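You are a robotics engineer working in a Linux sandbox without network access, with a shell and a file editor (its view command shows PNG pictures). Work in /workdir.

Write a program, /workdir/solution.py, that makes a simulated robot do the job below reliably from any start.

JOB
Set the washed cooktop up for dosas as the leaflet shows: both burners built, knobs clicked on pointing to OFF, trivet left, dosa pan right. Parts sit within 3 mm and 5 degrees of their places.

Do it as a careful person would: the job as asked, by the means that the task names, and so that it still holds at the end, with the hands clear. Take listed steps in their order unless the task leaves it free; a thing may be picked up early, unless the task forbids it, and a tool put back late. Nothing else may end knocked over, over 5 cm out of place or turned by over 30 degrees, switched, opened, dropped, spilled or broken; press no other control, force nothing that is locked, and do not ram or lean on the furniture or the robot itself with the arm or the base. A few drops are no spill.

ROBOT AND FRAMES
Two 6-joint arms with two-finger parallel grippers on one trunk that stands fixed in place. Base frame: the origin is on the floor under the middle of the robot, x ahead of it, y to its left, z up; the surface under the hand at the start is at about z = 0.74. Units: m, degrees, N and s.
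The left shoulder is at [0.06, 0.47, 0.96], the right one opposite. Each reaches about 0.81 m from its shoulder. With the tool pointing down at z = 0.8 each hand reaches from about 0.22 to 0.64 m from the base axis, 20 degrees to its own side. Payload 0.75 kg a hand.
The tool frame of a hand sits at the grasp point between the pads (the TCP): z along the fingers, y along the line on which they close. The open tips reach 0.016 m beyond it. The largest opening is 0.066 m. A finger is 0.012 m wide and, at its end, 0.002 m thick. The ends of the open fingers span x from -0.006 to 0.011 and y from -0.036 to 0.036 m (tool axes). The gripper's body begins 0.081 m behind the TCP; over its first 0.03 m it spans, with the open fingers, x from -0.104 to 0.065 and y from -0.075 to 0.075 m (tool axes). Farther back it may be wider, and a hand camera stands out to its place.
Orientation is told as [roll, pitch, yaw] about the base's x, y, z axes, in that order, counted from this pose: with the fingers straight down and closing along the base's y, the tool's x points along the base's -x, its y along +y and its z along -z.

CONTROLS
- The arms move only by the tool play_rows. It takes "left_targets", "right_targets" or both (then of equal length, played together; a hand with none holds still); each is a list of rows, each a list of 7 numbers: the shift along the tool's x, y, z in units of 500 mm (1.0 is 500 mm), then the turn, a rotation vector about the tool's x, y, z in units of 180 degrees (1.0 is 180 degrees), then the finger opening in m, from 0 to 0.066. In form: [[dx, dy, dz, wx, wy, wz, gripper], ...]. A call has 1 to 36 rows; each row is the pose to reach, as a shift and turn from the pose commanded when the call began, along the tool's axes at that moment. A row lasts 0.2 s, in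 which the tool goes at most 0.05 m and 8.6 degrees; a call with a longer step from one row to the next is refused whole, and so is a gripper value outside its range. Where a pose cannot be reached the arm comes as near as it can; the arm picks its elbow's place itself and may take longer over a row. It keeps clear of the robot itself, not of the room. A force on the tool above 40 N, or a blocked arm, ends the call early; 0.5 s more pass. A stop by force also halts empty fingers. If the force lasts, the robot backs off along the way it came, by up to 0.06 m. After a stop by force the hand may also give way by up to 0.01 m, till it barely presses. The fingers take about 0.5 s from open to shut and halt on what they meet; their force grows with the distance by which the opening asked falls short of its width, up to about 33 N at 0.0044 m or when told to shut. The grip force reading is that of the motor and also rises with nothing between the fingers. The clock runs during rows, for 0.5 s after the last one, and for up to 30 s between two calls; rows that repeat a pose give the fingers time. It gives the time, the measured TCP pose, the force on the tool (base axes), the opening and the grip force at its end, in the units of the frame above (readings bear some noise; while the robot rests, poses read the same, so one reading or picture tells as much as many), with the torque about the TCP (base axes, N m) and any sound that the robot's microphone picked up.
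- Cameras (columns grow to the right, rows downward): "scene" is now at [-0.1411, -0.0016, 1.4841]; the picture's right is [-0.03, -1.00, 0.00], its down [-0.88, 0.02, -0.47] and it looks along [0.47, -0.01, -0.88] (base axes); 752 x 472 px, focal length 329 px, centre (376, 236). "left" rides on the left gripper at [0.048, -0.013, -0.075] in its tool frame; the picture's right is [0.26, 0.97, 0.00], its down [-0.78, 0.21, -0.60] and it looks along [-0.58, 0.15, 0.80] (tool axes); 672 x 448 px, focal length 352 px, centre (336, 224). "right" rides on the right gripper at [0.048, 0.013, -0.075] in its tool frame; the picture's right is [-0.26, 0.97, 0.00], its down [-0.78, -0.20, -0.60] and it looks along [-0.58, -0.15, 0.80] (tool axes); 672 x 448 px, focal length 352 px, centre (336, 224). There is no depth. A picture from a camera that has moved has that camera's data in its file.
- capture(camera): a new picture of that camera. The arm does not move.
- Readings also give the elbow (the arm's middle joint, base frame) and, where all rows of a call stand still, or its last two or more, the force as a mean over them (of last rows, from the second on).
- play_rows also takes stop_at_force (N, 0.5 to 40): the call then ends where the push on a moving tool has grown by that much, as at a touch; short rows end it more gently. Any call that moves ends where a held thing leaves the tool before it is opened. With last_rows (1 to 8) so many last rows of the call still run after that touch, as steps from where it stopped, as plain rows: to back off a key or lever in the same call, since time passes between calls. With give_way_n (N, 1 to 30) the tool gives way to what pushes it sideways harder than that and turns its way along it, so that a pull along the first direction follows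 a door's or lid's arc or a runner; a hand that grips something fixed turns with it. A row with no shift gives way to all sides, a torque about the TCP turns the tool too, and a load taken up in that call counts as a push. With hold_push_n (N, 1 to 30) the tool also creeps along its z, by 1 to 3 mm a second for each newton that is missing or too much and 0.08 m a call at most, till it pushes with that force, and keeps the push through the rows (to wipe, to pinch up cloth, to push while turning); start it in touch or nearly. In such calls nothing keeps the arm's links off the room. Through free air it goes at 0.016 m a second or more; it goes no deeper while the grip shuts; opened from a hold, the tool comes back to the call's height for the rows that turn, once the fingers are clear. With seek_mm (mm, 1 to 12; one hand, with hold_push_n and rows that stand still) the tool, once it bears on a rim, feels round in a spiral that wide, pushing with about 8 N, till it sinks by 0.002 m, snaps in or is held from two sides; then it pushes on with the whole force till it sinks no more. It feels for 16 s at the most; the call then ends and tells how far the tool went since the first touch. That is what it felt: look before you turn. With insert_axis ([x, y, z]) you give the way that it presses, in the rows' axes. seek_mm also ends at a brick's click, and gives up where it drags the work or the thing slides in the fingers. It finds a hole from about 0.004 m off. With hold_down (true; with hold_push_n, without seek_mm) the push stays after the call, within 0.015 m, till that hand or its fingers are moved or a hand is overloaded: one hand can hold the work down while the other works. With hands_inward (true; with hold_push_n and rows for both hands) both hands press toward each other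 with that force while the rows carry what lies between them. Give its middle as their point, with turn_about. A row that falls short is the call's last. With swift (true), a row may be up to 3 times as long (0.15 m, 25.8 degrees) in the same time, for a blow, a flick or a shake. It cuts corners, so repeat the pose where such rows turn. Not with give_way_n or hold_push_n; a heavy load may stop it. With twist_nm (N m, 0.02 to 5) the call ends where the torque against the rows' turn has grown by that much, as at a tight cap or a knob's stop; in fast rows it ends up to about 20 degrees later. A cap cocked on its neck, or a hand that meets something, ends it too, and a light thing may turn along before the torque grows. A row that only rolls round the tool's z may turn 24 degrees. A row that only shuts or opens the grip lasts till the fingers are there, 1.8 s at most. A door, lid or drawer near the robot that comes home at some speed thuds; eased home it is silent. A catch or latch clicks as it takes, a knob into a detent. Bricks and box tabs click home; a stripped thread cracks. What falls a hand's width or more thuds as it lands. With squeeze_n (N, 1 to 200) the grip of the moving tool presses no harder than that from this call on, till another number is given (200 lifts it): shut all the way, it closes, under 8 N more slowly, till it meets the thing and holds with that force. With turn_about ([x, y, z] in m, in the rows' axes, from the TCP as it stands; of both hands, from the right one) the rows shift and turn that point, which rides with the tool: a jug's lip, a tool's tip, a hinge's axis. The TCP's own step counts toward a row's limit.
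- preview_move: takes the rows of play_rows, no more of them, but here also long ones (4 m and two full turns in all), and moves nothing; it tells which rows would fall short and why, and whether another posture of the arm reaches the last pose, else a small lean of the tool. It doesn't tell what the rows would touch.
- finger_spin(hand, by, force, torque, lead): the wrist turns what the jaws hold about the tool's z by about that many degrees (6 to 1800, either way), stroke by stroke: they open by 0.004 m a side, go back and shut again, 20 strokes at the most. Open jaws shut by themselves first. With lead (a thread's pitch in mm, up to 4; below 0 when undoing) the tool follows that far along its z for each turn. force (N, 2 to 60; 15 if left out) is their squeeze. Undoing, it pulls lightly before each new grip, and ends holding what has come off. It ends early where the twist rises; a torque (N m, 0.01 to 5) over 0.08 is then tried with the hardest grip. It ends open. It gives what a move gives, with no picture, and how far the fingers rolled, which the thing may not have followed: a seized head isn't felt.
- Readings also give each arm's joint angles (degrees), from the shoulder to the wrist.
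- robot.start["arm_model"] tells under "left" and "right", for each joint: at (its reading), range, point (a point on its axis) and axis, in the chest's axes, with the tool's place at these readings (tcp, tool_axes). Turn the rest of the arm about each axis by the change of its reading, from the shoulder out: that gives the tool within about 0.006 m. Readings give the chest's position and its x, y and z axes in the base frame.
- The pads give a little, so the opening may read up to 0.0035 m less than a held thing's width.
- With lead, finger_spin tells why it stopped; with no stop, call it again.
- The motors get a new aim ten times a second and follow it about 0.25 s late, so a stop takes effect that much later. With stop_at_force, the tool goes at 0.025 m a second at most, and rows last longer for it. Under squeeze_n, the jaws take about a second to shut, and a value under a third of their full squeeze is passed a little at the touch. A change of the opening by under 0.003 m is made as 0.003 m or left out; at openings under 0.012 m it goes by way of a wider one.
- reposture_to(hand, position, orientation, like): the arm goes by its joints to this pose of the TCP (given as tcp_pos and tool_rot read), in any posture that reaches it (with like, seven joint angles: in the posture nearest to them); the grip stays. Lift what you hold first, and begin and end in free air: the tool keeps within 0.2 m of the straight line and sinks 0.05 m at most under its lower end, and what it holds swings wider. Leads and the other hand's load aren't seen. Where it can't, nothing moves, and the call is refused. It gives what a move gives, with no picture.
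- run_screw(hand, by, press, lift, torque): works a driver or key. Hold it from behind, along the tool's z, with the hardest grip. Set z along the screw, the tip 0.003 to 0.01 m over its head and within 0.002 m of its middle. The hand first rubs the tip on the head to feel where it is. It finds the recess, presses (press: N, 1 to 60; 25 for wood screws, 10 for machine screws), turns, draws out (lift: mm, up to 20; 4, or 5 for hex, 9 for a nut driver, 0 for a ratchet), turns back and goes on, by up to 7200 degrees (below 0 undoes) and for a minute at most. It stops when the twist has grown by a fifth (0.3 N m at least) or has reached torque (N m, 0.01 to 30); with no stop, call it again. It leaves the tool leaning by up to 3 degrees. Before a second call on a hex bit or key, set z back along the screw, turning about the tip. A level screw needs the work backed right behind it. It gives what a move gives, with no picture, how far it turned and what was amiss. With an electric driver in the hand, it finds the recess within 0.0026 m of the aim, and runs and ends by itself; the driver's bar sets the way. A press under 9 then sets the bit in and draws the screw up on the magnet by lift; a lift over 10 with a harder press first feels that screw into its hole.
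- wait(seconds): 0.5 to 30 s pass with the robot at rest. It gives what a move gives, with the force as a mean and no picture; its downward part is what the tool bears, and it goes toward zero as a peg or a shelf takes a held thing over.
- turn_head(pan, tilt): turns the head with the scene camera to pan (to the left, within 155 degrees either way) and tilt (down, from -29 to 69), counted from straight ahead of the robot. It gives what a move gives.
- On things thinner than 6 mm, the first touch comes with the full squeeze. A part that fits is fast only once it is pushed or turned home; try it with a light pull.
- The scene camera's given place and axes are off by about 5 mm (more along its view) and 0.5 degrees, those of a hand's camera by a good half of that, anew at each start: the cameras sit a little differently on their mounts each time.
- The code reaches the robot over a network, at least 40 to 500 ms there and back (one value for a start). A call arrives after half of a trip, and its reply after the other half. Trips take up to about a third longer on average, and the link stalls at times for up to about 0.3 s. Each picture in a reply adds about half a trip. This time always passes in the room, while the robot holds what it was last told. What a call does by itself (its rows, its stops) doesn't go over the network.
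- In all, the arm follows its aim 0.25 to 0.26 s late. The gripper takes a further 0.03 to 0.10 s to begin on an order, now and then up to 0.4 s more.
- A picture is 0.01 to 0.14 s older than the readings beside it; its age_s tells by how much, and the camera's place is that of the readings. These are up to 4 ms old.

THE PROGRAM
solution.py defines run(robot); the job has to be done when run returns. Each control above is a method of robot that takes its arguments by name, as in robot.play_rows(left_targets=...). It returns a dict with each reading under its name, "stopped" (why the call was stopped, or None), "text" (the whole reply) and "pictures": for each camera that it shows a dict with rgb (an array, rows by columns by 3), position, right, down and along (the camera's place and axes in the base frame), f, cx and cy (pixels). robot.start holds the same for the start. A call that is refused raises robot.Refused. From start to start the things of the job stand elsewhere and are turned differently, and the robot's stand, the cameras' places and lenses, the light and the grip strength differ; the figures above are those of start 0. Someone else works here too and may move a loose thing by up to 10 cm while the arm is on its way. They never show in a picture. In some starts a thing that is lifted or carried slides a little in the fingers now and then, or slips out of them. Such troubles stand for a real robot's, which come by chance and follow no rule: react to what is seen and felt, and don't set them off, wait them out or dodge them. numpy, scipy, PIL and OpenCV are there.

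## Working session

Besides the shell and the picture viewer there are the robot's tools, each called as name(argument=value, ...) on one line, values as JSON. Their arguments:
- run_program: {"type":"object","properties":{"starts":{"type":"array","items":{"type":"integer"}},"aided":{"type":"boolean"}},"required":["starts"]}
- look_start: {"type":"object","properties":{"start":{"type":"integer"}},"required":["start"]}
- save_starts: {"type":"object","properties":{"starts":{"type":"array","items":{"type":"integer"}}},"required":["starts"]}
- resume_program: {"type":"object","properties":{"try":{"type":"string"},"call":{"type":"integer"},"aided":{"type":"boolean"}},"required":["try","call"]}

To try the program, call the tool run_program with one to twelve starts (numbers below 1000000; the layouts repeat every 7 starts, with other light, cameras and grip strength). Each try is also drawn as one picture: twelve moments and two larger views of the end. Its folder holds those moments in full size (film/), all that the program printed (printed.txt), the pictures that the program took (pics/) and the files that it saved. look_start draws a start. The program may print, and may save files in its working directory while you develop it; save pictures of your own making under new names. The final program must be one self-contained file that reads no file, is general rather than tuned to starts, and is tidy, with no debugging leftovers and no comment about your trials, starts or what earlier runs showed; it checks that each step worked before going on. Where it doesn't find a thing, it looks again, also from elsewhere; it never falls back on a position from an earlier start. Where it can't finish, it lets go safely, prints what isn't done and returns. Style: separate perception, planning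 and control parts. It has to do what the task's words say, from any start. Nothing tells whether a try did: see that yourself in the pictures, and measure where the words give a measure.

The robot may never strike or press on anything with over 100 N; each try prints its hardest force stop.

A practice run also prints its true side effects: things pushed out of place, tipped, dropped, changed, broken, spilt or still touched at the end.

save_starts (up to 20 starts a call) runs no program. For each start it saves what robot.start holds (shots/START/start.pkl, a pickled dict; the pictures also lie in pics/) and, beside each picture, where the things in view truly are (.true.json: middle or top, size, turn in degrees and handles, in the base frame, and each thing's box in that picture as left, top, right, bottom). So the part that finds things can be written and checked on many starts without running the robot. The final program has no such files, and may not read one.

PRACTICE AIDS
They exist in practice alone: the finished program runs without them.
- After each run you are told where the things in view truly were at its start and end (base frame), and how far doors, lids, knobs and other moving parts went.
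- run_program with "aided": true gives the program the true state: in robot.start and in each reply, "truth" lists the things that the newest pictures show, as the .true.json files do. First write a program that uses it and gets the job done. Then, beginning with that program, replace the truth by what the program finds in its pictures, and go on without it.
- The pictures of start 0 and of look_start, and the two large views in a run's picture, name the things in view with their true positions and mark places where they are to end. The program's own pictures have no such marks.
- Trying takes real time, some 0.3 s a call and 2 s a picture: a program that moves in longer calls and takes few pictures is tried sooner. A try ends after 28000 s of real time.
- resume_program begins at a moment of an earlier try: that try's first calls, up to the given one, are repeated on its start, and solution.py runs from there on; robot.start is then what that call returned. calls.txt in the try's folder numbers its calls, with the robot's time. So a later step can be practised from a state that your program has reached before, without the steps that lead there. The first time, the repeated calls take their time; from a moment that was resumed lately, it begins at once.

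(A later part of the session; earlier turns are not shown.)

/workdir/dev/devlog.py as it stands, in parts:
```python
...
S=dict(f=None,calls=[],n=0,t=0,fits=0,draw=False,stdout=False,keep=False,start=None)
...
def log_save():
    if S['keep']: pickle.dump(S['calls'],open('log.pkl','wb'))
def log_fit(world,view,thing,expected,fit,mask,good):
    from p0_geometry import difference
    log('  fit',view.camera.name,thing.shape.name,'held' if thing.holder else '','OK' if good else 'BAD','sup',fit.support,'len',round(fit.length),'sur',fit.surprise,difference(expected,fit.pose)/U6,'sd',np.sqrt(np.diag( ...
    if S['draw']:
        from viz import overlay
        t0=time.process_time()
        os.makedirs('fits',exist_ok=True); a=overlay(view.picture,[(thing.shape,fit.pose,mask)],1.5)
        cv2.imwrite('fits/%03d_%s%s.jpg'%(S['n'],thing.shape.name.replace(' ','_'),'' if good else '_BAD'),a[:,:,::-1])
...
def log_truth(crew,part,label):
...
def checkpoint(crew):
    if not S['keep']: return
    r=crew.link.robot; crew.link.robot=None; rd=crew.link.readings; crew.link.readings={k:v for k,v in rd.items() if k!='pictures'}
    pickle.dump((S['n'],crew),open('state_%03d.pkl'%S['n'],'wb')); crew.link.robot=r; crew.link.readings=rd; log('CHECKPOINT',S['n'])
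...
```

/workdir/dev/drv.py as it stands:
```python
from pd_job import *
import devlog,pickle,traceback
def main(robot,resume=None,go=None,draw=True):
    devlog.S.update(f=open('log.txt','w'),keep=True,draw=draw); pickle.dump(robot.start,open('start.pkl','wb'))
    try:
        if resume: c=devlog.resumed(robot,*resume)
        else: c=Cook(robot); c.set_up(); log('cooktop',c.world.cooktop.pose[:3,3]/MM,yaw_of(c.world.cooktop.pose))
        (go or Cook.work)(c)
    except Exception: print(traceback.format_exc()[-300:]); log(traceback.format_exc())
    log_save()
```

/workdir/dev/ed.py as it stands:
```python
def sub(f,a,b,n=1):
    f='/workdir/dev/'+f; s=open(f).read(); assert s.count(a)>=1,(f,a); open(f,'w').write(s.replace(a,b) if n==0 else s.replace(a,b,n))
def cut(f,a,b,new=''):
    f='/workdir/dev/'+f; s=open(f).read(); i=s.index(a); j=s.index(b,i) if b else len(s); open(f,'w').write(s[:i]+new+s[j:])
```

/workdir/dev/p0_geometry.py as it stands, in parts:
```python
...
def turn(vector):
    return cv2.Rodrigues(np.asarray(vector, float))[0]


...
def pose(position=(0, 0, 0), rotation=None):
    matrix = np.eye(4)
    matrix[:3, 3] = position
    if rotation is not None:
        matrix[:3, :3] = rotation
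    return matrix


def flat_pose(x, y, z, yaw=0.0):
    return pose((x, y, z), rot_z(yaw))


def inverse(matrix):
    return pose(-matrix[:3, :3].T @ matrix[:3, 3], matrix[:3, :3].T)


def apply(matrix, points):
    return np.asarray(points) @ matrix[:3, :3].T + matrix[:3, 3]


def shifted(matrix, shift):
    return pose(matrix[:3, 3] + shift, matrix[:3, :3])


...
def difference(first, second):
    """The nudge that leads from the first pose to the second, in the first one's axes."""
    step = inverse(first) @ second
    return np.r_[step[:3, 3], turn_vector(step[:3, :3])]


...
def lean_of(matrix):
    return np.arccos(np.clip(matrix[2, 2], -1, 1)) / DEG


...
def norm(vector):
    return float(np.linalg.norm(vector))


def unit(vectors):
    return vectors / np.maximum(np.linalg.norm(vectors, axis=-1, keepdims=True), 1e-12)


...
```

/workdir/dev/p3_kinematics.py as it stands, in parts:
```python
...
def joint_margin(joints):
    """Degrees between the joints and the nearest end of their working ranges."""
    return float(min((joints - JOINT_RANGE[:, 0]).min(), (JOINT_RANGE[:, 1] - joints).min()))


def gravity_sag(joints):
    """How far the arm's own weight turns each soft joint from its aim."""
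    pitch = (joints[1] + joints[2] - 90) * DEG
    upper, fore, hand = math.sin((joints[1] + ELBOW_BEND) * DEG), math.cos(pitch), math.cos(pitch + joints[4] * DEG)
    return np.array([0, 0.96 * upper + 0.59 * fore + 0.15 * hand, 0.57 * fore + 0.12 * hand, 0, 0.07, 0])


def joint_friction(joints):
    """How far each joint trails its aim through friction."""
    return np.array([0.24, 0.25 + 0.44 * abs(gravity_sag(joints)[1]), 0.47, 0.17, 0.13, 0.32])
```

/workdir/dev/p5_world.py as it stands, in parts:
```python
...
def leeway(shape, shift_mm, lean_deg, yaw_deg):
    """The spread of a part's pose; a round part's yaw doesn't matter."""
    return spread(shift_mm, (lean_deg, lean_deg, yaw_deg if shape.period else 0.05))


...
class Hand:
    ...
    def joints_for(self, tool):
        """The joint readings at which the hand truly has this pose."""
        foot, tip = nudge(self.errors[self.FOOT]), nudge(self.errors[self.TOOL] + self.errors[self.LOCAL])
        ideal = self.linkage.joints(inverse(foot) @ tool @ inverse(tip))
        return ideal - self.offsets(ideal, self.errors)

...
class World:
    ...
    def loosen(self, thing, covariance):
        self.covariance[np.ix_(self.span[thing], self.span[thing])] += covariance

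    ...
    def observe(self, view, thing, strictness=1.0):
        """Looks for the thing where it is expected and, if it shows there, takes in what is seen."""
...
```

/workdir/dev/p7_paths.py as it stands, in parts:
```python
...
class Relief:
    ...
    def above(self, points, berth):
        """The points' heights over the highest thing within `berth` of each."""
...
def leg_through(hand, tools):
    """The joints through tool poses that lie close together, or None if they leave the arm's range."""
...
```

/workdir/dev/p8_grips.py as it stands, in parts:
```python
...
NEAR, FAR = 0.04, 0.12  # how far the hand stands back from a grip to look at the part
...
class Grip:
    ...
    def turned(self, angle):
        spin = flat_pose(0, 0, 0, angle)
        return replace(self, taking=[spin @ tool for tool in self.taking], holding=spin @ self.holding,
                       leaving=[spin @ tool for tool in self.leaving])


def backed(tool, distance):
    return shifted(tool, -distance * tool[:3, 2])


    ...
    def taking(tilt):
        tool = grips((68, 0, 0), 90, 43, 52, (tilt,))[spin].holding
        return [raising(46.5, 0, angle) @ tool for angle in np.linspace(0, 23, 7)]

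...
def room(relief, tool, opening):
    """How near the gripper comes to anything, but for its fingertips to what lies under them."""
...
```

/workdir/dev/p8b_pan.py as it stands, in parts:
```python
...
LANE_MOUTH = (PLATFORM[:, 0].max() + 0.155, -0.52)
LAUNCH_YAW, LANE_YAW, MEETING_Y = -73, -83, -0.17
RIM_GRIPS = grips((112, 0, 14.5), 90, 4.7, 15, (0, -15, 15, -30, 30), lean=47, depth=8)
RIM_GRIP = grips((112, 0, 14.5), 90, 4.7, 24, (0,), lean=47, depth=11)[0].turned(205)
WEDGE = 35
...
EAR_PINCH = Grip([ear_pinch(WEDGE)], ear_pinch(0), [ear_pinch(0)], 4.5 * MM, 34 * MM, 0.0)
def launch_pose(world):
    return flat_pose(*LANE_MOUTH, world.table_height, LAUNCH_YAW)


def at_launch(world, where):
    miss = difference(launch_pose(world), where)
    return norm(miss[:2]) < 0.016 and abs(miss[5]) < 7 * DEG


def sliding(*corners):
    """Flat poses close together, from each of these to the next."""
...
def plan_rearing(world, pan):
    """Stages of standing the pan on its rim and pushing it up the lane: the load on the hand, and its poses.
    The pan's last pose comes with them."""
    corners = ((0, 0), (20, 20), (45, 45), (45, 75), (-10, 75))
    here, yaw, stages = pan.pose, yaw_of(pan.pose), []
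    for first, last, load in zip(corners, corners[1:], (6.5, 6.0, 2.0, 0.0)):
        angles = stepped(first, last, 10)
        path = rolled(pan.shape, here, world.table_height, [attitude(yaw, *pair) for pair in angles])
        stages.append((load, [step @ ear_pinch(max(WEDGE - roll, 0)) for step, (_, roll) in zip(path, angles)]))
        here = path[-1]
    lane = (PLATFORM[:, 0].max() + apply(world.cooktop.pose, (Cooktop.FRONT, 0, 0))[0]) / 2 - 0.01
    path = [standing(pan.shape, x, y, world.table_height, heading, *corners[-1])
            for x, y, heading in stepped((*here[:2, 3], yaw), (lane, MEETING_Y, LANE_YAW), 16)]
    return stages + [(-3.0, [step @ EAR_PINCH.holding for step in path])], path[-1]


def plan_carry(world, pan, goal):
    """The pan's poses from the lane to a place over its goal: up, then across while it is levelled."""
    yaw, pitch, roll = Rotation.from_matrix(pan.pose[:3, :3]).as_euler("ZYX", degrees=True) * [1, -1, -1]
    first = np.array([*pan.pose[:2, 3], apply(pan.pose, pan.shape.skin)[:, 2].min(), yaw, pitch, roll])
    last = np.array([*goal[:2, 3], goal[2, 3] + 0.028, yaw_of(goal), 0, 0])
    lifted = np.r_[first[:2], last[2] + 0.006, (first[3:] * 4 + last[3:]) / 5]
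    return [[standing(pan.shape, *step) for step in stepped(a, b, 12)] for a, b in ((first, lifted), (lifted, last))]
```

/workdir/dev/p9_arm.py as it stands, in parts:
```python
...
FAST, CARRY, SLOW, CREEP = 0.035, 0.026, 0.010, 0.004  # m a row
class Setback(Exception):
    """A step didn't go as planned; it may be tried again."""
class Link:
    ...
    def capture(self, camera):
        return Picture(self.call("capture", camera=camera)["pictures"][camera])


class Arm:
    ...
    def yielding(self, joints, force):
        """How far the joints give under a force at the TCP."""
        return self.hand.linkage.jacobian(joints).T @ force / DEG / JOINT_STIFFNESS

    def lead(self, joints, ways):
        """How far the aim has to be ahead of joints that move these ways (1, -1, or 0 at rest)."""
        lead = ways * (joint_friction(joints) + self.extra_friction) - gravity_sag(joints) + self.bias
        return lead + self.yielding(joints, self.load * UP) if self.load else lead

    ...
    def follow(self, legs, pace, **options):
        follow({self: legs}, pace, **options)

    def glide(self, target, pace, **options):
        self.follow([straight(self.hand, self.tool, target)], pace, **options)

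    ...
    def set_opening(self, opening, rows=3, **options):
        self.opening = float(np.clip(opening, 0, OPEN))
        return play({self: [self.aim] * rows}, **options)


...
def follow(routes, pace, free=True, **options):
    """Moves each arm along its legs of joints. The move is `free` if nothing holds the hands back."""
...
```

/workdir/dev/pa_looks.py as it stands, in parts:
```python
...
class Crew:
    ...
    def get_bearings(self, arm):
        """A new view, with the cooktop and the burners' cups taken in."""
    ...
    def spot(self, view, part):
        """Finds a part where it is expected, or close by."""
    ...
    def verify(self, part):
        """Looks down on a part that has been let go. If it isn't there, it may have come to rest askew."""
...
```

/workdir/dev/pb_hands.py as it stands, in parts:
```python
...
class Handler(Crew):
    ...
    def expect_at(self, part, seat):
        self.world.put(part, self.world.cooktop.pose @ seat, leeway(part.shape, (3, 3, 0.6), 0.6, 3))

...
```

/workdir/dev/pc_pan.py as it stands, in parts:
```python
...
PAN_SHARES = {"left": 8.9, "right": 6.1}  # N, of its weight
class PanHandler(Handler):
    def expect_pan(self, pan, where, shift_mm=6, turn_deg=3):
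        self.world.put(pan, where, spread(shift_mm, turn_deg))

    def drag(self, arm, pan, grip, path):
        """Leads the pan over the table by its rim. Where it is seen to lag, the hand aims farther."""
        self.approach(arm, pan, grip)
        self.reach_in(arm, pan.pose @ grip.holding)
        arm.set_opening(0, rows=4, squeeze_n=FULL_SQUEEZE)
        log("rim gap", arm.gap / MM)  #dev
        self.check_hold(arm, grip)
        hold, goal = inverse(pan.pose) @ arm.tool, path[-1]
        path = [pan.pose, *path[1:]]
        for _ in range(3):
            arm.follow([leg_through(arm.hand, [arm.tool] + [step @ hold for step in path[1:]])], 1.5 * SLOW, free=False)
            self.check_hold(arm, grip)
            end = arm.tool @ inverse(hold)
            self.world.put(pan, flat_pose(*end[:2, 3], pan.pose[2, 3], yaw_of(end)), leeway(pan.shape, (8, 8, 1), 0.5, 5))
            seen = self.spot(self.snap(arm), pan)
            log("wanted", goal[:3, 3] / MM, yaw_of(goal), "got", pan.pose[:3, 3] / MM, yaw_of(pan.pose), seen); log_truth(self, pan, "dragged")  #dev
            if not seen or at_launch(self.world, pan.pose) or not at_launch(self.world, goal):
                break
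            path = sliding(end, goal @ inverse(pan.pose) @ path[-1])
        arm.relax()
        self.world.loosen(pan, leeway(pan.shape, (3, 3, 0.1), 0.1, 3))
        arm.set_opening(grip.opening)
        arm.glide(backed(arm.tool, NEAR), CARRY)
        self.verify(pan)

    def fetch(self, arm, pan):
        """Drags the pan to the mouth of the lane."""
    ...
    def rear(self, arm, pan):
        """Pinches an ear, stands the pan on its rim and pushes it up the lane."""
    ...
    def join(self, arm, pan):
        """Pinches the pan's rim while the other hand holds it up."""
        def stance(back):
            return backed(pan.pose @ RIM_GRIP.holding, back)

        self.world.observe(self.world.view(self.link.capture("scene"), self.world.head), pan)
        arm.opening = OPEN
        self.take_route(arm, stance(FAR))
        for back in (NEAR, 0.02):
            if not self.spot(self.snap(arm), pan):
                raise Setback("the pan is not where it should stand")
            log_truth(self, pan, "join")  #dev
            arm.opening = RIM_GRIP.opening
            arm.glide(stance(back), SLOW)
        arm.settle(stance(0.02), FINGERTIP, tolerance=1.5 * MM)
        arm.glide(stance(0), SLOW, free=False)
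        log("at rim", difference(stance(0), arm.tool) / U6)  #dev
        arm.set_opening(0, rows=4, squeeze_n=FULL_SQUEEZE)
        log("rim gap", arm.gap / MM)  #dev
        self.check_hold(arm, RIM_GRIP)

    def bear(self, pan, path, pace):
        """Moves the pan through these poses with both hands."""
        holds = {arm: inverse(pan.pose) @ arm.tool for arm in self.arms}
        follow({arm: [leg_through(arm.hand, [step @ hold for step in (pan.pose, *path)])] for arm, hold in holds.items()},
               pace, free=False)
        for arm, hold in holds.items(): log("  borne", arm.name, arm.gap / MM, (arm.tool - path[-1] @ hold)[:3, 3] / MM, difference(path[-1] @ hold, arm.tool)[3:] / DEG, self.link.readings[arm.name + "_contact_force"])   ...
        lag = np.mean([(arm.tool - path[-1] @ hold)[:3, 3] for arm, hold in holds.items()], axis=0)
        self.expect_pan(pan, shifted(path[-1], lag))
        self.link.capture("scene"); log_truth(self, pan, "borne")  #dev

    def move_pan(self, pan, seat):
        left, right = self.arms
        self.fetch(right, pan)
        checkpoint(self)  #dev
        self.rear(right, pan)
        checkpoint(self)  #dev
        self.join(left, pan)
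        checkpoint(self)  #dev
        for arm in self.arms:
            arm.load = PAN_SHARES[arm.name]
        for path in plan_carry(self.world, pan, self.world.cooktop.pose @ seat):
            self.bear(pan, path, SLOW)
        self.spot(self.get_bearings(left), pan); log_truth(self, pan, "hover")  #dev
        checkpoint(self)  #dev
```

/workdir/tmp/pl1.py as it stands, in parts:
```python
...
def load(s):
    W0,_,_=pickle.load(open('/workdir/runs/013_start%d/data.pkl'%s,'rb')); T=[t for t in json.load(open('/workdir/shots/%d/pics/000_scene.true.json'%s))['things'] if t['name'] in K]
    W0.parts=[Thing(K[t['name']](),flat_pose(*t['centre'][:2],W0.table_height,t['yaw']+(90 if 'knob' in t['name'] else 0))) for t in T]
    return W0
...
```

```bash
cd /workdir/dev; python3 - <<'E'
from ed import *
sub('p8b_pan.py','corners = ((0, 0), (20, 20), (45, 45), (45, 75), (-10, 75))','corners = ((0, 0), (20, 20), (45, 45), (45, 88), (-10, 88))')
sub('p8b_pan.py','-73, -83, -0.17','-73, -83, -0.16')
sub('p8b_pan.py','depth=11)[0].turned(205)','depth=11)[0].turned(203)')
sub('pc_pan.py','''            if not seen or at_launch(self.world, pan.pose) or not at_launch(self.world, goal):
                break
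            path = sliding(end, goal @ inverse(pan.pose) @ path[-1])''','''            lag = (goal - pan.pose)[:3, 3] * [1, 1, 0]
            if not seen or norm(lag) < 7 * MM or not at_launch(self.world, goal):
                break
            path = sliding(end, shifted(path[-1], lag))''')
sub('pc_pan.py','''        self.world.observe(self.world.view(self.link.capture("scene"), self.world.head), pan)
        arm.opening = OPEN''','''        arm.opening = OPEN''')
sub('devlog.py',"    if S['draw']:\n","    if thing.shape.name=='dosa pan' and S['draw']: S.setdefault('obs',[]).append(dict(n=S['n'],rgb=view.picture.rgb,f=view.picture.focal,c=view.picture.centre,expected=expected,pose=fit.pose,mask=mask,eye=view.eye,cam=view.camera.name,truth=S.get('truth'),cook=world.cooktop.pose.copy()))\n    if S['draw']:\n")
sub('devlog.py',"    if S['keep']: pickle.dump(S['calls'],open('log.pkl','wb'))","    if S['keep']: pickle.dump(S['calls'],open('log.pkl','wb'))\n    if 'obs' in S: pickle.dump(S['obs'],open('obs.pkl','wb'))")
sub('pc_pan.py','''        self.spot(self.get_bearings(left), pan); log_truth(self, pan, "hover")  #dev
''','''        self.spot(self.get_bearings(left), pan); log_truth(self, pan, "hover")  #dev
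        view = self.world.view(self.link.capture("scene"), self.world.head); self.world.observe(view, self.world.cooktop); self.spot(view, pan); log_truth(self, pan, "hover scene")  #dev
''')
E
cat > ../tmp/t_rear.py <<'E'
import sys; sys.path.insert(0,'/workdir/dev')
from drv import *
Ws=pickle.load(open('/workdir/tmp/Ws.pkl','rb'))
def chk(hand,relief,tools,op):
    m=min(joint_margin(hand.joints_for(t)) for t in tools)
    return '%.0f/%.0f'%(m,1000*min(room(relief,t,op) for t in tools))
for W,pan,R,goal in Ws:
  for d in ((0,0,0),(.016,0,0),(-.016,0,0),(0,.016,0),(0,-.016,0),(0,0,7),(0,0,-7),(0,0,14),(0,0,-14)):
    pan.pose=flat_pose(LANE_MOUTH[0]+d[0],LANE_MOUTH[1]+d[1],W.table_height,LAUNCH_YAW+d[2])
    h=W.hands['right']; t0=pan.pose@EAR_PINCH.taking[0]
    st,end=plan_rearing(W,pan)
    pl=[t@inverse(EAR_PINCH.holding) for l,T in st[2:] for t in T]
    def gap(P):
        s=apply(P,pan.shape.skin); return max([b for b in (0,.01,.02,.03,.04,.05) if R.above(s,b).min()>-.003],default=-1)*1000
    print(d,'take',chk(h,R,[t0,backed(t0,NEAR)],.034),[chk(h,R,T,.01) for l,T in st],'pan gap',min(map(gap,pl)),end=' ')
    pan.pose=end; C=plan_carry(W,pan,goal)
    print('carry',[chk(W.hands[n],R,[P@g.holding for P in path],.006) for path in C for n,g in (('left',RIM_GRIP),('right',EAR_PINCH))],'%.0f'%(1000*min(R.above(apply(P,pan.shape.skin),.01).min() for P in C[1])),min(map(gap,C[0])))
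E
python3 ../tmp/t_rear.py
```

```text
(0, 0, 0) take 31/5 ['33/12', '11/18', '12/18', '28/18', '30/18'] pan gap 50.0 carry ['24/18', '31/18', '13/18', '13/18'] 28 50.0
(0.016, 0, 0) take 30/5 ['33/12', '10/18', '10/18', '25/18', '29/18'] pan gap 50.0 carry ['24/18', '31/18', '13/18', '13/18'] 28 50.0
(-0.016, 0, 0) take 32/5 ['34/12', '14/18', '13/18', '30/18', '30/18'] pan gap 50.0 carry ['24/18', '31/18', '13/18', '13/18'] 28 50.0
(0, 0.016, 0) take 32/5 ['34/12', '10/18', '11/18', '29/18', '30/18'] pan gap 50.0 carry ['24/18', '31/18', '13/18', '13/18'] 28 50.0
(0, -0.016, 0) take 30/5 ['32/12', '13/18', '13/18', '26/18', '30/18'] pan gap 50.0 carry ['24/18', '31/18', '13/18', '13/18'] 28 50.0
(0, 0, 7) take 29/5 ['31/12', '16/18', '15/18', '24/18', '28/18'] pan gap 50.0 carry ['24/18', '31/18', '13/18', '13/18'] 28 50.0
(0, 0, -7) take 33/5 ['32/12', '8/18', '10/18', '31/18', '30/18'] pan gap 50.0 carry ['24/18', '31/18', '13/18', '13/18'] 28 50.0
(0, 0, 14) take 27/5 ['29/12', '22/18', '18/18', '21/18', '25/18'] pan gap 30.0 carry ['24/18', '31/18', '13/18', '13/18'] 28 50.0
(0, 0, -14) take 34/5 ['28/12', '4/18', '12/18', '34/18', '30/18'] pan gap 50.0 carry ['24/18', '31/18', '13/18', '13/18'] 28 50.0
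(0, 0, 0) take 29/5 ['32/12', '14/18', '15/18', '26/18', '30/18'] pan gap 40.0 carry ['27/18', '33/18', '10/18', '19/18'] 28 50.0
(0.016, 0, 0) take 29/5 ['31/12', '13/18', '13/18', '23/18', '28/18'] pan gap 30.0 carry ['27/18', '33/18', '10/18', '19/18'] 28 50.0
(-0.016, 0, 0) take 30/5 ['33/12', '17/18', '16/18', '28/18', '32/18'] pan gap 40.0 carry ['27/18', '33/18', '10/18', '19/18'] 28 50.0
(0, 0.016, 0) take 30/5 ['33/12', '13/18', '14/18', '28/18', '31/18'] pan gap 30.0 carry ['27/18', '33/18', '10/18', '19/18'] 28 50.0
(0, -0.016, 0) take 28/5 ['31/12', '16/18', '16/18', '24/18', '28/18'] pan gap 40.0 carry ['27/18', '33/18', '10/18', '19/18'] 28 50.0
(0, 0, 7) take 28/5 ['30/12', '20/18', '18/18', '22/18', '27/18'] pan gap 30.0 carry ['27/18', '33/18', '10/18', '19/18'] 28 50.0
(0, 0, -7) take 31/5 ['34/12', '11/18', '13/18', '29/18', '32/18'] pan gap 40.0 carry ['27/18', '33/18', '10/18', '19/18'] 28 50.0
(0, 0, 14) take 25/5 ['28/12', '25/18', '21/18', '19/18', '24/18'] pan gap 30.0 carry ['27/18', '33/18', '10/18', '19/18'] 28 50.0
(0, 0, -14) take 33/5 ['30/12', '7/18', '14/18', '33/18', '32/18'] pan gap 10.0 carry ['27/18', '33/18', '10/18', '19/18'] 28 50.0
```

```bash
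cd /workdir/dev; sed -i 's/return norm(miss\[:2\]) < 0.016 and abs(miss\[5\]) < 7 \* DEG/return norm(miss[:2]) < 0.018 and abs(miss[5]) < 10 * DEG/' p8b_pan.py
```

```text
(no output)
```

resume_program(try="048_start2", call=498, aided=true)

```text
start 2: the program ran to its end; ended at 1317 s after 71 calls; force stops 1, the hardest at 40 N; side effects: hob pan is still touched; hob pan does not stay where it was left; picture: runs/055_start2/film.png
truly, at the start (base frame, m): burner cup middle [0.385, 0.119, 0.776], turned -100.0 degrees; washed drip tray middle [0.328, 0.26, 0.747], turned -88.0 degrees; brass burner crown middle [0.384, -0.092, 0.748], turned -91.0 degrees; washed pan support middle [0.646, 0.378, 0.755], turned -80.0 degrees; burner cup middle [0.39, 0.034, 0.776], turned -87.0 degrees; washed drip tray middle [0.327, -0.429, 0.747], turned -85.0 degrees; brass burner crown middle [0.261, -0.017, 0.748], turned -84.0 degrees; washed pan support middle [0.396, 0.511, 0.755], turned -36.0 degrees; washed trivet middle [0.314, -0.242, 0.745], turned -110.0 degrees; washed dosa pan middle [0.645, -0.43, 0.753], turned -12.0 degrees; cooktop knob middle [0.3, 0.107, 0.756], turned -21.0 degrees; cooktop knob middle [0.289, -0.121, 0.756], turned -160.0 degrees
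truly, at the end (base frame, m): washed drip tray middle [0.637, 0.134, 0.83], turned 58.0 degrees; brass burner crown middle [0.636, -0.135, 0.838], turned -31.0 degrees; washed pan support middle [0.637, -0.134, 0.85], turned -136.0 degrees; burner cup middle [0.635, -0.135, 0.8], turned -67.0 degrees; washed drip tray middle [0.635, -0.135, 0.83], turned -73.0 degrees; washed pan support middle [0.637, 0.135, 0.85], turned 136.0 degrees; washed trivet middle [0.635, 0.133, 0.866], turned -90.0 degrees; washed dosa pan middle [0.326, -0.165, 0.885], turned -83.0 degrees; cooktop knob middle [0.469, 0.135, 0.853], turned -90.0 degrees; cooktop knob middle [0.469, -0.135, 0.853], turned -93.0 degrees
e, free=False)
           ^^^^^^^^^^^^^^^^^
  File "/workdir/dev/p9_arm.py", line 180, in follow
    raise Setback(stopped)
p9_arm.Setback: stopped in row 9 (left hand): the force on the tool passed its limit at 40 N (the readings are from after the stop); the commanded pose is now the measured one
```

```bash
cd /workdir; dev/lg 055_start2 60 220; grep "  fit" runs/055*/log.txt | tail -6 | cut -c1-220
```

```text
[498 0s] pan at [ 639.22 -432.65  741.12] -12.8
[504 1173s] at grip [-3.38  1.11 -2.29  0.2  -0.36 -0.63] dz 2.38
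[505 1175s] rim gap 4.4
[508 1183s] wanted [ 420.   -540.    741.11] -52.9 got [ 417.38 -535.23  739.52] -52.1 True
[508 1183s] TRUTH dragged Pan [ 423. -531.  753.] z [740. 766.] yaw -50 tilt 0 | est-true [-5.65 -4.17 -0.43] dyaw -2.06 lean 0.286
[513 1194s] pan at [ 419.43 -534.89  740.87] -50.1
[513 1194s] TRUTH fetch Pan [ 423. -531.  753.] z [740. 766.] yaw -50 tilt 0 | est-true [-3.55 -3.89  0.92] dyaw -0.0656 lean 0.0499
[519 1206s] at grip [-0.83 -1.58  1.17  0.03 -0.2   0.12] dz -1.96
[520 1208s] rim gap 4.4
[522 1212s] wanted [ 340.   -520.    740.85] -73 got [ 358.35 -531.61  740.07] -74 True
[522 1212s] TRUTH dragged Pan [ 365. -526.  753.] z [740. 766.] yaw -81 tilt 0 | est-true [-6.61 -5.65  0.12] dyaw 7.03 lean 0.25
[524 1215s] wanted [ 340.   -520.    740.85] -73 got [ 343.33 -524.25  739.91] -74.3 True
[524 1215s] TRUTH dragged Pan [ 350. -520.  753.] z [740. 766.] yaw -83 tilt 0 | est-true [-6.65 -4.29 -0.04] dyaw 8.66 lean 0.188
[529 1225s] pan at [ 344.89 -522.8   740.57] -83.4
[529 1225s] TRUTH fetch Pan [ 350. -520.  753.] z [740. 766.] yaw -83 tilt 0 | est-true [-5.07 -2.83  0.62] dyaw -0.395 lean 0.216
[534 1235s] at grip [ 0.36 -1.81  0.27  0.18 -0.12  0.03] dz -1.51
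[535 1236s] rim gap 4.4
[537 1239s] wanted [ 340.   -520.    740.68] -73 got [ 348.45 -522.19  740.15] -80.4 True
[537 1239s] TRUTH dragged Pan [ 350. -516.  753.] z [740. 766.] yaw -80 tilt 0 | est-true [-1.61 -6.29  0.2 ] dyaw -0.443 lean 0.502
[539 1241s] wanted [ 340.   -520.    740.68] -73 got [ 340.61 -513.54  739.31] -79.2 True
[539 1241s] TRUTH dragged Pan [ 343. -512.  753.] z [740. 766.] yaw -79 tilt 0 | est-true [-2.4  -1.63 -0.64] dyaw -0.151 lean 0.392
[544 1251s] pan at [ 340.06 -512.92  740.38] -79.1
[544 1251s] TRUTH fetch Pan [ 343. -512.  753.] z [740. 766.] yaw -79 tilt 0 | est-true [-2.94 -0.97  0.43] dyaw -0.146 lean 0.233
[544 1251s] CHECKPOINT 544
[549 1262s] at ear [-0.96 -1.02 -4.17 -0.25 -0.27  0.28]
[550 1264s] ear gap 21.5
[551 1268s] reared 5.6 [ 6.44 -0.87  6.03] [-1.78 -1.24  1.59] [1.4, -1.9, -4.0]
[552 1268s] TRUTH reared Pan [ 354. -492.  803.] z [683. 924.] yaw -78 tilt 32 | est-true [-0.45 -8.14 -7.4 ] dyaw -8.71 lean 39.6
[553 1274s] reared 4.1 [ 2.61 -2.46  0.87] [-0.02 -0.43  0.28] [3.3, -4.0, -5.4]
[554 1274s] TRUTH reared Pan [ 347. -449.  859.] z [ 667. 1052.] yaw -78 tilt 60 | est-true [-2.24 -5.43  3.04] dyaw -21.1 lean 59.8
[555 1280s] reared 4.8 [1.06 2.02 0.01] [-0.09 -0.08 -0.15] [-0.1, 2.1, -6.7]
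[556 1280s] TRUTH reared Pan [ 353. -437.  864.] z [ 652. 1076.] yaw -82 tilt 84 | est-true [-8.18 -6.45  3.3 ] dyaw -40.5 lean 88.6
[557 1287s] reared 5.2 [ 2.85  5.8  -0.04] [ 0.24  0.44 -0.86] [1.3, 2.5, -1.9]
[558 1287s] TRUTH reared Pan [ 372. -550.  863.] z [ 709. 1016.] yaw -79 tilt 82 | est-true [-4.65 -8.15  3.91] dyaw 10.9 lean 87.8
[560 1298s] reared 5.6 [ 6.17 -7.44  2.7 ] [-1.22 -0.98 -0.56] [0.9, -5.1, 4.7]
[561 1298s] TRUTH reared Pan [ 326. -158.  860.] z [ 712. 1009.] yaw -86 tilt 79 | est-true [-9.68 -7.57  5.92] dyaw 11.6 lean 86.6
[561 1298s] CHECKPOINT 561
[563 1304s] TRUTH join Pan [ 326. -157.  860.] z [ 712. 1009.] yaw -86 tilt 79 | est-true [ 1.65  3.12 -3.16] dyaw 4.53 lean 80.2
[565 1307s] TRUTH join Pan [ 325. -157.  860.] z [ 712. 1009.] yaw -86 tilt 79 | est-true [ 2.56  2.08 -2.72] dyaw 4.73 lean 80.1
[567 1313s] at rim [ 1.62  1.27  0.51 -0.07  0.31  0.05]
[568 1314s] rim gap 4.1
[568 1314s] CHECKPOINT 568
[569 1317s] STOP play_rows stopped in row 9 (left hand): the force on the tool passed its limit at 40 N (the readings are from after the stop); the commanded pose is now the measured one
p9_arm.Setback: stopped in row 9 (left hand): the force on the tool passed its limit at 40 N (the readings are from after the stop); the commanded pose is now the measured one

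[544 1251s]   fit right cooktop  BAD sup 0 len 0 sur 0 [0. 0. 0. 0. 0. 0.] sd [1.61 1.09 1.8  0.18 0.18 0.17]
[544 1251s]   fit right dosa pan  OK sup 0.927 len 307 sur 2.45 [-0.5  -0.48  1.83 -0.04 -0.19  0.  ] sd [0.12 0.13 0.11 0.26 0.2  0.1 ]
[546 1256s]   fit right dosa pan  OK sup 0.831 len 104 sur 1.92 [ 0.7   1.   -0.62 -0.41 -0.07  0.03] sd [0.18 0.52 0.59 0.19 0.2  0.19]
[548 1259s]   fit right dosa pan  OK sup 0.785 len 122 sur 1.3 [ 0.47 -0.11 -0.48 -0.12 -0.03  0.02] sd [0.16 0.32 0.47 0.14 0.17 0.18]
[563 1304s]   fit left dosa pan  OK sup 0.693 len 174 sur 3.02 [-6.02 12.61 10.73  7.13  2.86 -3.25] sd [2.32 0.42 0.9  0.14 0.2  0.33]
[565 1307s]   fit left dosa pan  OK sup 0.537 len 172 sur 1.46 [ 1.04 -0.68 -0.07  0.04  0.04  0.18] sd [0.76 0.33 0.25 0.08 0.09 0.16]
```

```bash
cd /workdir; python3 - <<'E'
import pickle,numpy as np,sys
sys.path.insert(0,'dev')
np.set_printoptions(precision=3,suppress=True,linewidth=200)
L=pickle.load(open('runs/055_start2/log.pkl','rb'))
for name,k,r in L[-3:]:
    print(name,{a:len(b) if isinstance(b,list) else b for a,b in k.items()})
    print(r['text'][:1200]); print()
k=L[-1][1]
for s in ('left','right'): print(np.array(k[s+'_targets'])[:12]*[500,500,500,180,180,180,1000])
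E
```

```text
play_rows {'left_targets': 10}
time_s: 1312.7
left_tcp_pos: [0.315, -0.0558, 0.9094]
left_tool_rot: [-19.0, -58.1, -111.3]
left_contact_force: [2.0, -2.6, -1.5]
left_wrist_torque: [-0.03, 0.02, -0.1]
left_finger_gap: 0.0244
left_gripper_force: 0.1
left_joint angles: [47.0, 49.0, 0.0, 61.0, 62.4, 77.2, -94.4]
left_elbow: [0.2411, 0.276, 1.112]
right_tcp_pos: [0.3408, -0.3174, 0.84]
right_tool_rot: [5.8, 24.5, -75.0]
right_contact_force: [0.1, -5.4, 6.9]
right_wrist_torque: [0.19, -0.42, -0.03]
right_finger_gap: 0.0056
right_gripper_force: 30.2
right_joint angles: [13.4, 7.3, 0.0, 132.5, 39.0, 41.5, 59.6]
right_elbow: [0.155, -0.4471, 1.25]
left joints allow a turn about the tool's z of: [80.0, -270.0]
chest position: [-0.0001, -0.0002, 0.96]
chest axes: [[1.0, 0.0, 0.0001], [0.0, 1.0, 0.0001], [-0.0001, -0.0001, 1.0]]
head pan, tilt: [0.0, 52.1]

play_rows {'left_targets': 4, 'squeeze_n': 200}
time_s: 1314.3
left_tcp_pos: [0.3124, -0.0556, 0.9114]
left_tool_rot: [-19.5, -58.3, -111.3]
left_contact_force: [1.5, -0.4, 0.3]
left_mean force: [0.96, -0.72, 0.69]
left_wrist_torque: [0.33, 0.11, -0.05]
left_finger_gap: 0.0041
left_gripper_force: 30.5
left_joint angles: [47.1, 48.9, 0.0, 61.0, 62.6, 77.7, -94.4]
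left_elbow: [0.2409, 0.2759, 1.1131]
right_tcp_pos: [0.3408, -0.3175, 0.8398]
right_tool_rot: [5.7, 24.6, -75.4]
right_contact_force: [0.6, -5.2, 6.3]
right_mean force: [0.67, -4.74, 7.02]
right_wrist_torque: [0.12, -0.21, -0.16]
right_finger_gap: 0.0056
right_gripper_force: 30.1
right_joint angles: [13.3, 7.4, 0.0, 132.6, 39.1, 41.5, 59.8]
right_elbow: [0.155, -0.4481, 1.2499]
left joints allow a turn about the tool's z of: [80.0, -270.0]
chest position: [-0.0001, -0.0001, 0.96]
chest axes: [[1.0, 0.0, 0.0001], [0.0, 1.0, 0.0], [-0.0001, 0.0, 1.0]]
head pan, tilt: [0.0, 52.1]

play_rows {'left_targets': 24, 'right_targets': 24}
time_s: 1316.7
left_tcp_pos: [0.3074, -0.0609, 0.9294]
left_tool_rot: [-23.3, -60.2, -106.2]
left_contact_force: [-0.3, -2.0, -3.7]
left_wrist_torque: [-0.27, -0.03, -0.15]
left_finger_gap: 0.0041
left_gripper_force: 30.3
left_joint angles: [47.4, 47.1, 0.0, 62.3, 65.3, 77.2, -92.7]
left_elbow: [0.2362, 0.2779, 1.1201]
right_tcp_pos: [0.3475, -0.3249, 0.8766]
right_tool_rot: [9.8, 23.4, -74.2]
right_contact_force: [1.1, 0.6, -2.7]
right_wrist_torque: [0.03, 0.06, 0.14]
right_finger_gap: 0.0041
right_gripper_force: 30.1
right_joint angles: [12.4, 0.3, 0.0, 132.2, 35.3, 44.0, 63.6]
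right_elbow: [0.119, -0.4571, 1.2599]
left joints allow a turn about the tool's z of: [80.0, -260.0]
right joints allow a turn about the tool's z of: [110.0, -240.0]
chest position: [0.0001, -0.0002, 0.96]
chest axes: [[1.0, 0.0, -0.0001], [0.0, 1.0, 0.0001], [0.0001, -0.0001, 1.0]]
head pan, tilt: [0.0, 52.1]
stops so far: 1, the hardest at 40 N
stopped in row 9 (left hand): the force on the tool passed its limit at 40 N (the readings are from after the stop); the commanded pose is now the measured one

[[ -42.843   -2.945   -7.776   -0.191   -7.938    0.062    0.   ]
 [ -44.459   -4.014   -7.857   -0.188   -7.863    0.129    0.   ]
 [ -47.018   -4.943   -8.981   -0.372   -7.688    0.3      0.   ]
 [ -52.107   -6.847  -11.24    -0.744   -7.341    0.643    0.   ]
 [ -59.717   -9.715  -14.617   -1.303   -6.816    1.159    0.   ]
 [ -67.293  -12.609  -17.991   -1.865   -6.288    1.676    0.   ]
 [ -74.859  -15.473  -21.335   -2.423   -5.747    2.196    0.   ]
 [ -82.392  -18.345  -24.667   -2.982   -5.198    2.719    0.   ]
 [ -94.411  -20.027  -30.135   -3.902   -4.814    3.968    0.   ]
 [-101.914  -22.97   -33.469   -4.469   -4.255    4.491    0.   ]
 [-109.385  -25.899  -36.778   -5.035   -3.684    5.018    0.   ]
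 [-116.818  -28.844  -40.089   -5.606   -3.108    5.547    0.   ]]
[[  3.49   13.335 -11.905  -3.188   0.868   1.243   0.   ]
 [  4.792  14.409 -13.088  -3.385   0.885   1.071   0.   ]
 [  6.186  14.995 -15.97   -3.667   0.841   0.909   0.   ]
 [  8.951  16.062 -21.745  -4.231   0.747   0.586   0.   ]
 [ 13.104  17.632 -30.411  -5.078   0.611   0.1     0.   ]
 [ 17.254  19.123 -39.091  -5.924   0.474  -0.389   0.   ]
 [ 21.439  20.671 -47.773  -6.771   0.35   -0.887   0.   ]
 [ 25.628  22.179 -56.459  -7.617   0.23   -1.391   0.   ]
 [ 29.811  23.606 -65.156  -8.463   0.11   -1.896   0.   ]
 [ 34.007  25.031 -73.855  -9.308  -0.004  -2.408   0.   ]
 [ 38.216  26.467 -82.545 -10.152  -0.11   -2.928   0.   ]
 [ 42.415  27.825 -91.246 -10.996  -0.217  -3.451   0.   ]]
```

View /workdir/runs/055_start2/film.png

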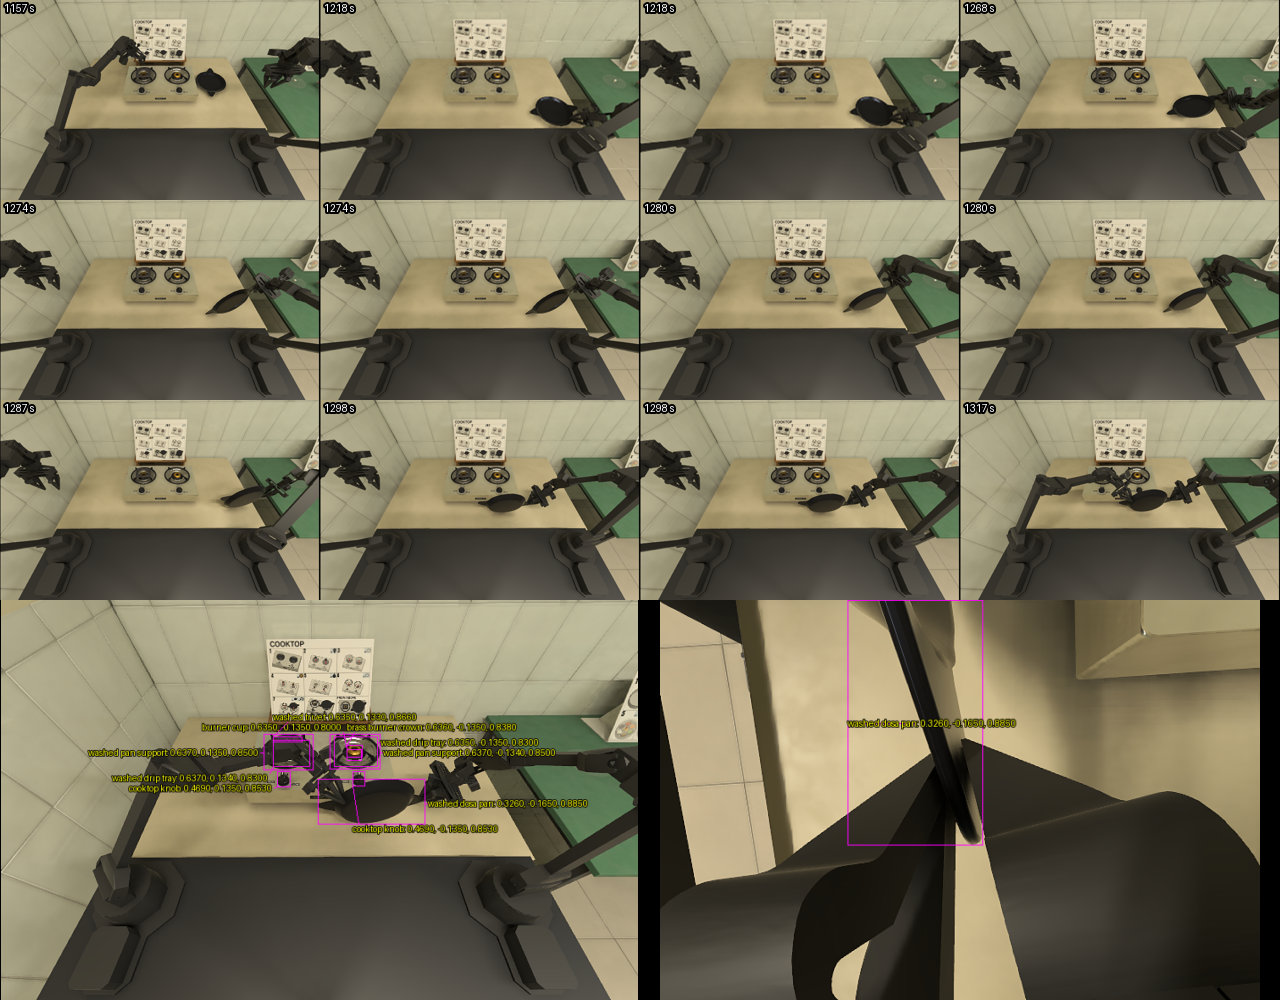

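```bash
cd /workdir; python3 - <<'E'
import pickle,numpy as np,sys,glob
sys.path.insert(0,'dev')
from p9_arm import *
np.set_printoptions(precision=2,suppress=True,linewidth=200)
rows=[]
for f in sorted(glob.glob('runs/00[5-9]*/log.pkl')+glob.glob('runs/01[0-2]*/log.pkl')):
    try: L=pickle.load(open(f,'rb'))
    except Exception as e: continue
    prev=None;n=0
    for it in L:
        r=[x for x in (it if isinstance(it,(tuple,list)) else [it]) if isinstance(x,dict) and 'left_joint angles' in x]
        if not r: continue
        r=r[0]
        if prev is not None and not r.get('stopped'):
            for s in ('left','right'):
                q=np.delete(r[s+'_joint angles'],2); d=q-np.delete(prev[s+'_joint angles'],2)
                if min(abs(d[1]),abs(d[2]))>1.5: rows.append((s,q,d,np.array(r[s+'_contact_force']))); n+=1
        prev=r
    print(f,n)
for lo,hi in ((15,40),(40,50),(50,60),(60,75),(75,100),(100,170)):
    for opp in (1,-1):
        F=[np.linalg.norm(f) for s,q,d,f in rows if lo<=q[2]<hi and np.sign(d[1]*d[2])==opp]
        if F: print(lo,hi,opp,len(F),'med %.1f max %.1f'%(np.median(F),max(F)))
E
```

```text
runs/005_start0/log.pkl 4
runs/006_start0/log.pkl 62
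runs/007_start0/log.pkl 27
runs/007_start8/log.pkl 26
runs/008_start0/log.pkl 37
runs/008_start8/log.pkl 34
runs/009_start0/log.pkl 3
runs/011_start12/log.pkl 42
runs/011_start2/log.pkl 42
runs/012_start12/log.pkl 83
runs/012_start2/log.pkl 12
15 40 -1 16 med 15.6 max 19.9
40 50 -1 10 med 14.4 max 15.5
50 60 1 8 med 4.5 max 5.1
50 60 -1 26 med 14.1 max 16.7
60 75 1 12 med 3.3 max 5.4
60 75 -1 28 med 12.4 max 16.0
75 100 1 23 med 4.1 max 5.1
75 100 -1 82 med 9.3 max 12.7
100 170 1 49 med 3.6 max 5.0
100 170 -1 118 med 6.7 max 9.3
```

```bash
cd /workdir/dev; cat > ../tmp/t_carry.py <<'E'
import sys; sys.path.insert(0,'/workdir/dev')
from drv import *
Ws=pickle.load(open('/workdir/tmp/Ws.pkl','rb'))
for W,pan,R,goal in Ws:
    pan.pose=launch_pose(W); st,end=plan_rearing(W,pan); pan.pose=end; C=plan_carry(W,pan,goal)
    for P in [end]+C[0][2::3]+C[1][2::3]+[goal]:
        print((P[:3,3]*1000).round(),'%3.0f'%lean_of(P),W.hands['left'].joints_for(P@RIM_GRIP.holding).round(),W.hands['right'].joints_for(P@EAR_PINCH.holding).round())
    print()
E
python3 ../tmp/t_carry.py
```

```text
[ 297. -160.  866.]  88 [ 48.  46.  65.  67.  76. -87.] [ 15.   8. 133.  40.  42.  60.]
[ 297. -160.  903.]  84 [ 49.  41.  66.  63.  75. -84.] [ 15.  -0. 133.  37.  44.  65.]
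[ 297. -160.  940.]  79 [ 50.  37.  65.  59.  74. -80.] [ 16.  -7. 131.  33.  47.  69.]
[ 297. -160.  977.]  75 [ 51.  33.  62.  55.  74. -76.] [ 16. -13. 129.  30.  49.  72.]
[ 297. -160. 1012.]  71 [ 53.  31.  58.  50.  75. -72.] [ 17. -18. 126.  28.  52.  75.]
[ 382. -155.  987.]  53 [ 51.  34.  54.  37.  70. -79.] [ 15.  -7. 123.  42.  33.  51.]
[ 466. -150.  956.]  35 [ 50.  37.  53.  25.  59. -85.] [ 12.   8. 118.  83.  25.  -0.]
[ 550. -144.  927.]  18 [ 50.  44.  51.  10.  47. -87.] [ 10.  26. 106. 115.  35. -41.]
[ 634. -139.  895.]   0 [ 49.  55.  41. -10.  38. -81.] [  8.  48.  83. 124.  49. -55.]
[ 634. -139.  867.]   0 [ 49.  57.  44. -11.  34. -80.] [  8.  51.  82. 126.  51. -58.]

[ 271. -160.  866.]  88 [ 51.  43.  72.  68.  72. -92.] [ 14.   6. 136.  45.  44.  58.]
[ 271. -160.  903.]  84 [ 52.  37.  72.  64.  71. -89.] [ 14.  -3. 136.  41.  47.  63.]
[ 271. -160.  940.]  79 [ 53.  33.  71.  60.  70. -85.] [ 15. -10. 135.  37.  50.  68.]
[ 271. -160.  976.]  75 [ 54.  29.  68.  55.  70. -80.] [ 15. -17. 133.  34.  53.  72.]
[ 271. -160. 1012.]  71 [ 56.  27.  65.  50.  70. -75.] [ 16. -22. 129.  31.  55.  75.]
[ 349. -166.  987.]  53 [ 55.  31.  59.  36.  64. -80.] [ 11. -12. 128.  47.  38.  47.]
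[ 427. -173.  955.]  35 [ 56.  36.  56.  22.  55. -83.] [  7.   3. 125.  88.  32.  -6.]
[ 505. -179.  926.]  18 [ 56.  44.  51.   4.  45. -81.] [  3.  21. 116. 117.  45. -45.]
[ 582. -185.  894.]   0 [ 57.  58.  37. -18.  40. -73.] [  1.  42.  96. 125.  61. -60.]
[ 582. -185.  866.]   0 [ 57.  59.  39. -20.  37. -71.] [  1.  46.  95. 127.  63. -62.]
```

```bash
cd /workdir/dev; python3 - <<'E'
from ed import *
sub('p9_arm.py','''        lead = ways * (joint_friction(joints) + self.extra_friction) - gravity_sag(joints) + self.bias
        return lead + self.yielding(joints, self.load * UP) if self.load else lead''','''        give = self.yielding(joints, self.load * UP) if self.load else np.zeros(6)
        friction = joint_friction(joints) + self.extra_friction + (self.load > 0) * LOAD_FRICTION * np.abs(give)
        return ways * friction - gravity_sag(joints) + self.bias + give''')
sub('p9_arm.py','STILL = ','LOAD_FRICTION = np.array([0, 0.44, 0.44, 0, 0, 0])  # of what a load adds to the torque\nSTILL = ')
cut('pc_pan.py','    def bear(',None,'''    def borne_pose(self, holds):
        """Where the pan is by the hands: their grips fix a line in it, their turns only the roll about that."""
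        inner, outer = (np.array([apply(tool, FINGERTIP) for tool in tools])
                        for tools in (holds.values(), [arm.tool for arm in holds]))
        axes = Rotation.from_matrix([(arm.tool @ inverse(hold))[:3, :3] for arm, hold in holds.items()]).mean().as_matrix()
        axes = turn(np.cross(unit(axes @ (inner[1] - inner[0])), unit(outer[1] - outer[0]))) @ axes
        return pose(outer.mean(0) - axes @ inner.mean(0), axes)

    def take_weight(self, *shares):
        for share in shares:
            for arm in self.arms:
                arm.load = share * PAN_SHARES[arm.name]
            follow({arm: [np.array([arm.joints] * 2)] for arm in self.arms}, CREEP, free=False)

    def bear(self, holds, path, pace):
        """Moves the pan through these poses with both hands, and goes on from where it is after a stop."""
        for _ in range(4):
            try:
                follow({arm: [leg_through(arm.hand, [arm.tool] + [step @ hold for step in path])]
                        for arm, hold in holds.items()}, pace, free=False)
                break
            except Setback:
                self.check_pinches()
                here = self.borne_pose(holds)
                path = path[np.argmin([norm((step - here)[:3, 3]) for step in path]):]
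        else:
            raise Setback("the pan can't be carried on")
        for arm, hold in holds.items(): log("  borne", arm.name, arm.gap / MM, (arm.tool - path[-1] @ hold)[:3, 3] / MM, difference(path[-1] @ hold, arm.tool)[3:] / DEG, self.link.readings[arm.name + "_contact_force"], self.link.readings[arm.name + "_wrist_torque"])  #dev
        self.check_pinches()

    def check_pinches(self):
        if min(arm.gap for arm in self.arms) < 2 * MM:
            raise Setback("the pan has slipped out")

    def dev_look(self, pan, holds, label):  #dev
        self.expect_pan(pan, self.borne_pose(holds), 4, 3); self.link.capture("scene"); log_truth(self, pan, label + " hands")  #dev
        self.spot(self.get_bearings(self.arms[0]), pan); log_truth(self, pan, label + " left")  #dev
        self.expect_pan(pan, self.borne_pose(holds), 4, 3)  #dev
        view = self.world.view(self.link.capture("scene"), self.world.head); self.world.observe(view, self.world.cooktop); self.spot(view, pan); log_truth(self, pan, label + " scene")  #dev

    def move_pan(self, pan, seat):
        left, right = self.arms
        self.fetch(right, pan)
        checkpoint(self)  #dev
        self.rear(right, pan)
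        checkpoint(self)  #dev
        self.join(left, pan)
        checkpoint(self)  #dev
        holds = {arm: inverse(pan.pose) @ arm.tool for arm in self.arms}
        self.take_weight(0.35, 0.7, 1)
        goal = self.world.cooktop.pose @ seat
        for path in plan_carry(self.world, pan, goal):
            self.bear(holds, path, 0.7 * SLOW)
            self.dev_look(pan, holds, "carry")  #dev
        checkpoint(self)  #dev
        self.bear(holds, [shifted(goal, 0.01 * UP)], CREEP)
        self.dev_look(pan, holds, "low")  #dev
        self.bear(holds, [shifted(goal, -0.003 * UP)], CREEP)
        self.dev_look(pan, holds, "down")  #dev
        self.take_weight(0.5, 0)
        self.dev_look(pan, holds, "rest")  #dev
        for arm, opening in zip(self.arms, (0.018, 0.018)):
            arm.set_opening(opening)
        for arm in self.arms:
            arm.glide(backed(arm.tool, NEAR), SLOW)
        self.dev_look(pan, holds, "free")  #dev
        self.expect_at(pan, seat); self.world.loosen(pan, leeway(pan.shape, 4, 0.5, 3))
        self.verify(pan); log_truth(self, pan, "end"); log("miss", difference(goal, pan.pose) / U6)  #dev
''')
E
```

```text
(no output)
```

resume_program(try="048_start2", call=498, aided=true)

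```text
start 2: the program ran to its end; ended at 1198 s after 17 calls; force stops 0; side effects: none; picture: runs/056_start2/film.png
truly, at the start (base frame, m): burner cup middle [0.385, 0.119, 0.776], turned -100.0 degrees; washed drip tray middle [0.328, 0.26, 0.747], turned -88.0 degrees; brass burner crown middle [0.384, -0.092, 0.748], turned -91.0 degrees; washed pan support middle [0.646, 0.378, 0.755], turned -80.0 degrees; burner cup middle [0.39, 0.034, 0.776], turned -87.0 degrees; washed drip tray middle [0.327, -0.429, 0.747], turned -85.0 degrees; brass burner crown middle [0.261, -0.017, 0.748], turned -84.0 degrees; washed pan support middle [0.396, 0.511, 0.755], turned -36.0 degrees; washed trivet middle [0.314, -0.242, 0.745], turned -110.0 degrees; washed dosa pan middle [0.645, -0.43, 0.753], turned -12.0 degrees; cooktop knob middle [0.3, 0.107, 0.756], turned -21.0 degrees; cooktop knob middle [0.289, -0.121, 0.756], turned -160.0 degrees
truly, at the end (base frame, m): burner cup middle [0.636, 0.135, 0.8], turned -131.0 degrees; washed drip tray middle [0.637, 0.134, 0.83], turned 58.0 degrees; brass burner crown middle [0.636, -0.135, 0.838], turned -31.0 degrees; washed pan support middle [0.637, -0.134, 0.85], turned -136.0 degrees; burner cup middle [0.635, -0.135, 0.8], turned -67.0 degrees; washed drip tray middle [0.635, -0.135, 0.83], turned -73.0 degrees; brass burner crown middle [0.636, 0.135, 0.838], turned 25.0 degrees; washed pan support middle [0.637, 0.135, 0.85], turned 136.0 degrees; washed trivet middle [0.635, 0.133, 0.866], turned -90.0 degrees; washed dosa pan middle [0.42, -0.527, 0.753], turned -48.0 degrees; cooktop knob middle [0.469, 0.135, 0.853], turned -90.0 degrees; cooktop knob middle [0.469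, -0.135, 0.853], turned -93.0 degrees
dir/dev/pb_hands.py", line 39, in approach
    self.confirm(arm, part, either_way=True)
    ~~~~~~~~~~~~^^^^^^^^^^^^^^^^^^^^^^^^^^^^
  File "/workdir/dev/pb_hands.py", line 26, in confirm
    raise Setback(f"the {shape.name} is turned another way")
p9_arm.Setback: the dosa pan is turned another way
```

```bash
cd /workdir; grep -v "short\|  fit \|settle\|sighting\|found \|mount\|^ \|Traceback" runs/056*/log.txt | sed -n '/at ear/,$p' | sed 's/ z \[[^]]*\]//' | cut -c1-200
```

```text
(no output)
```

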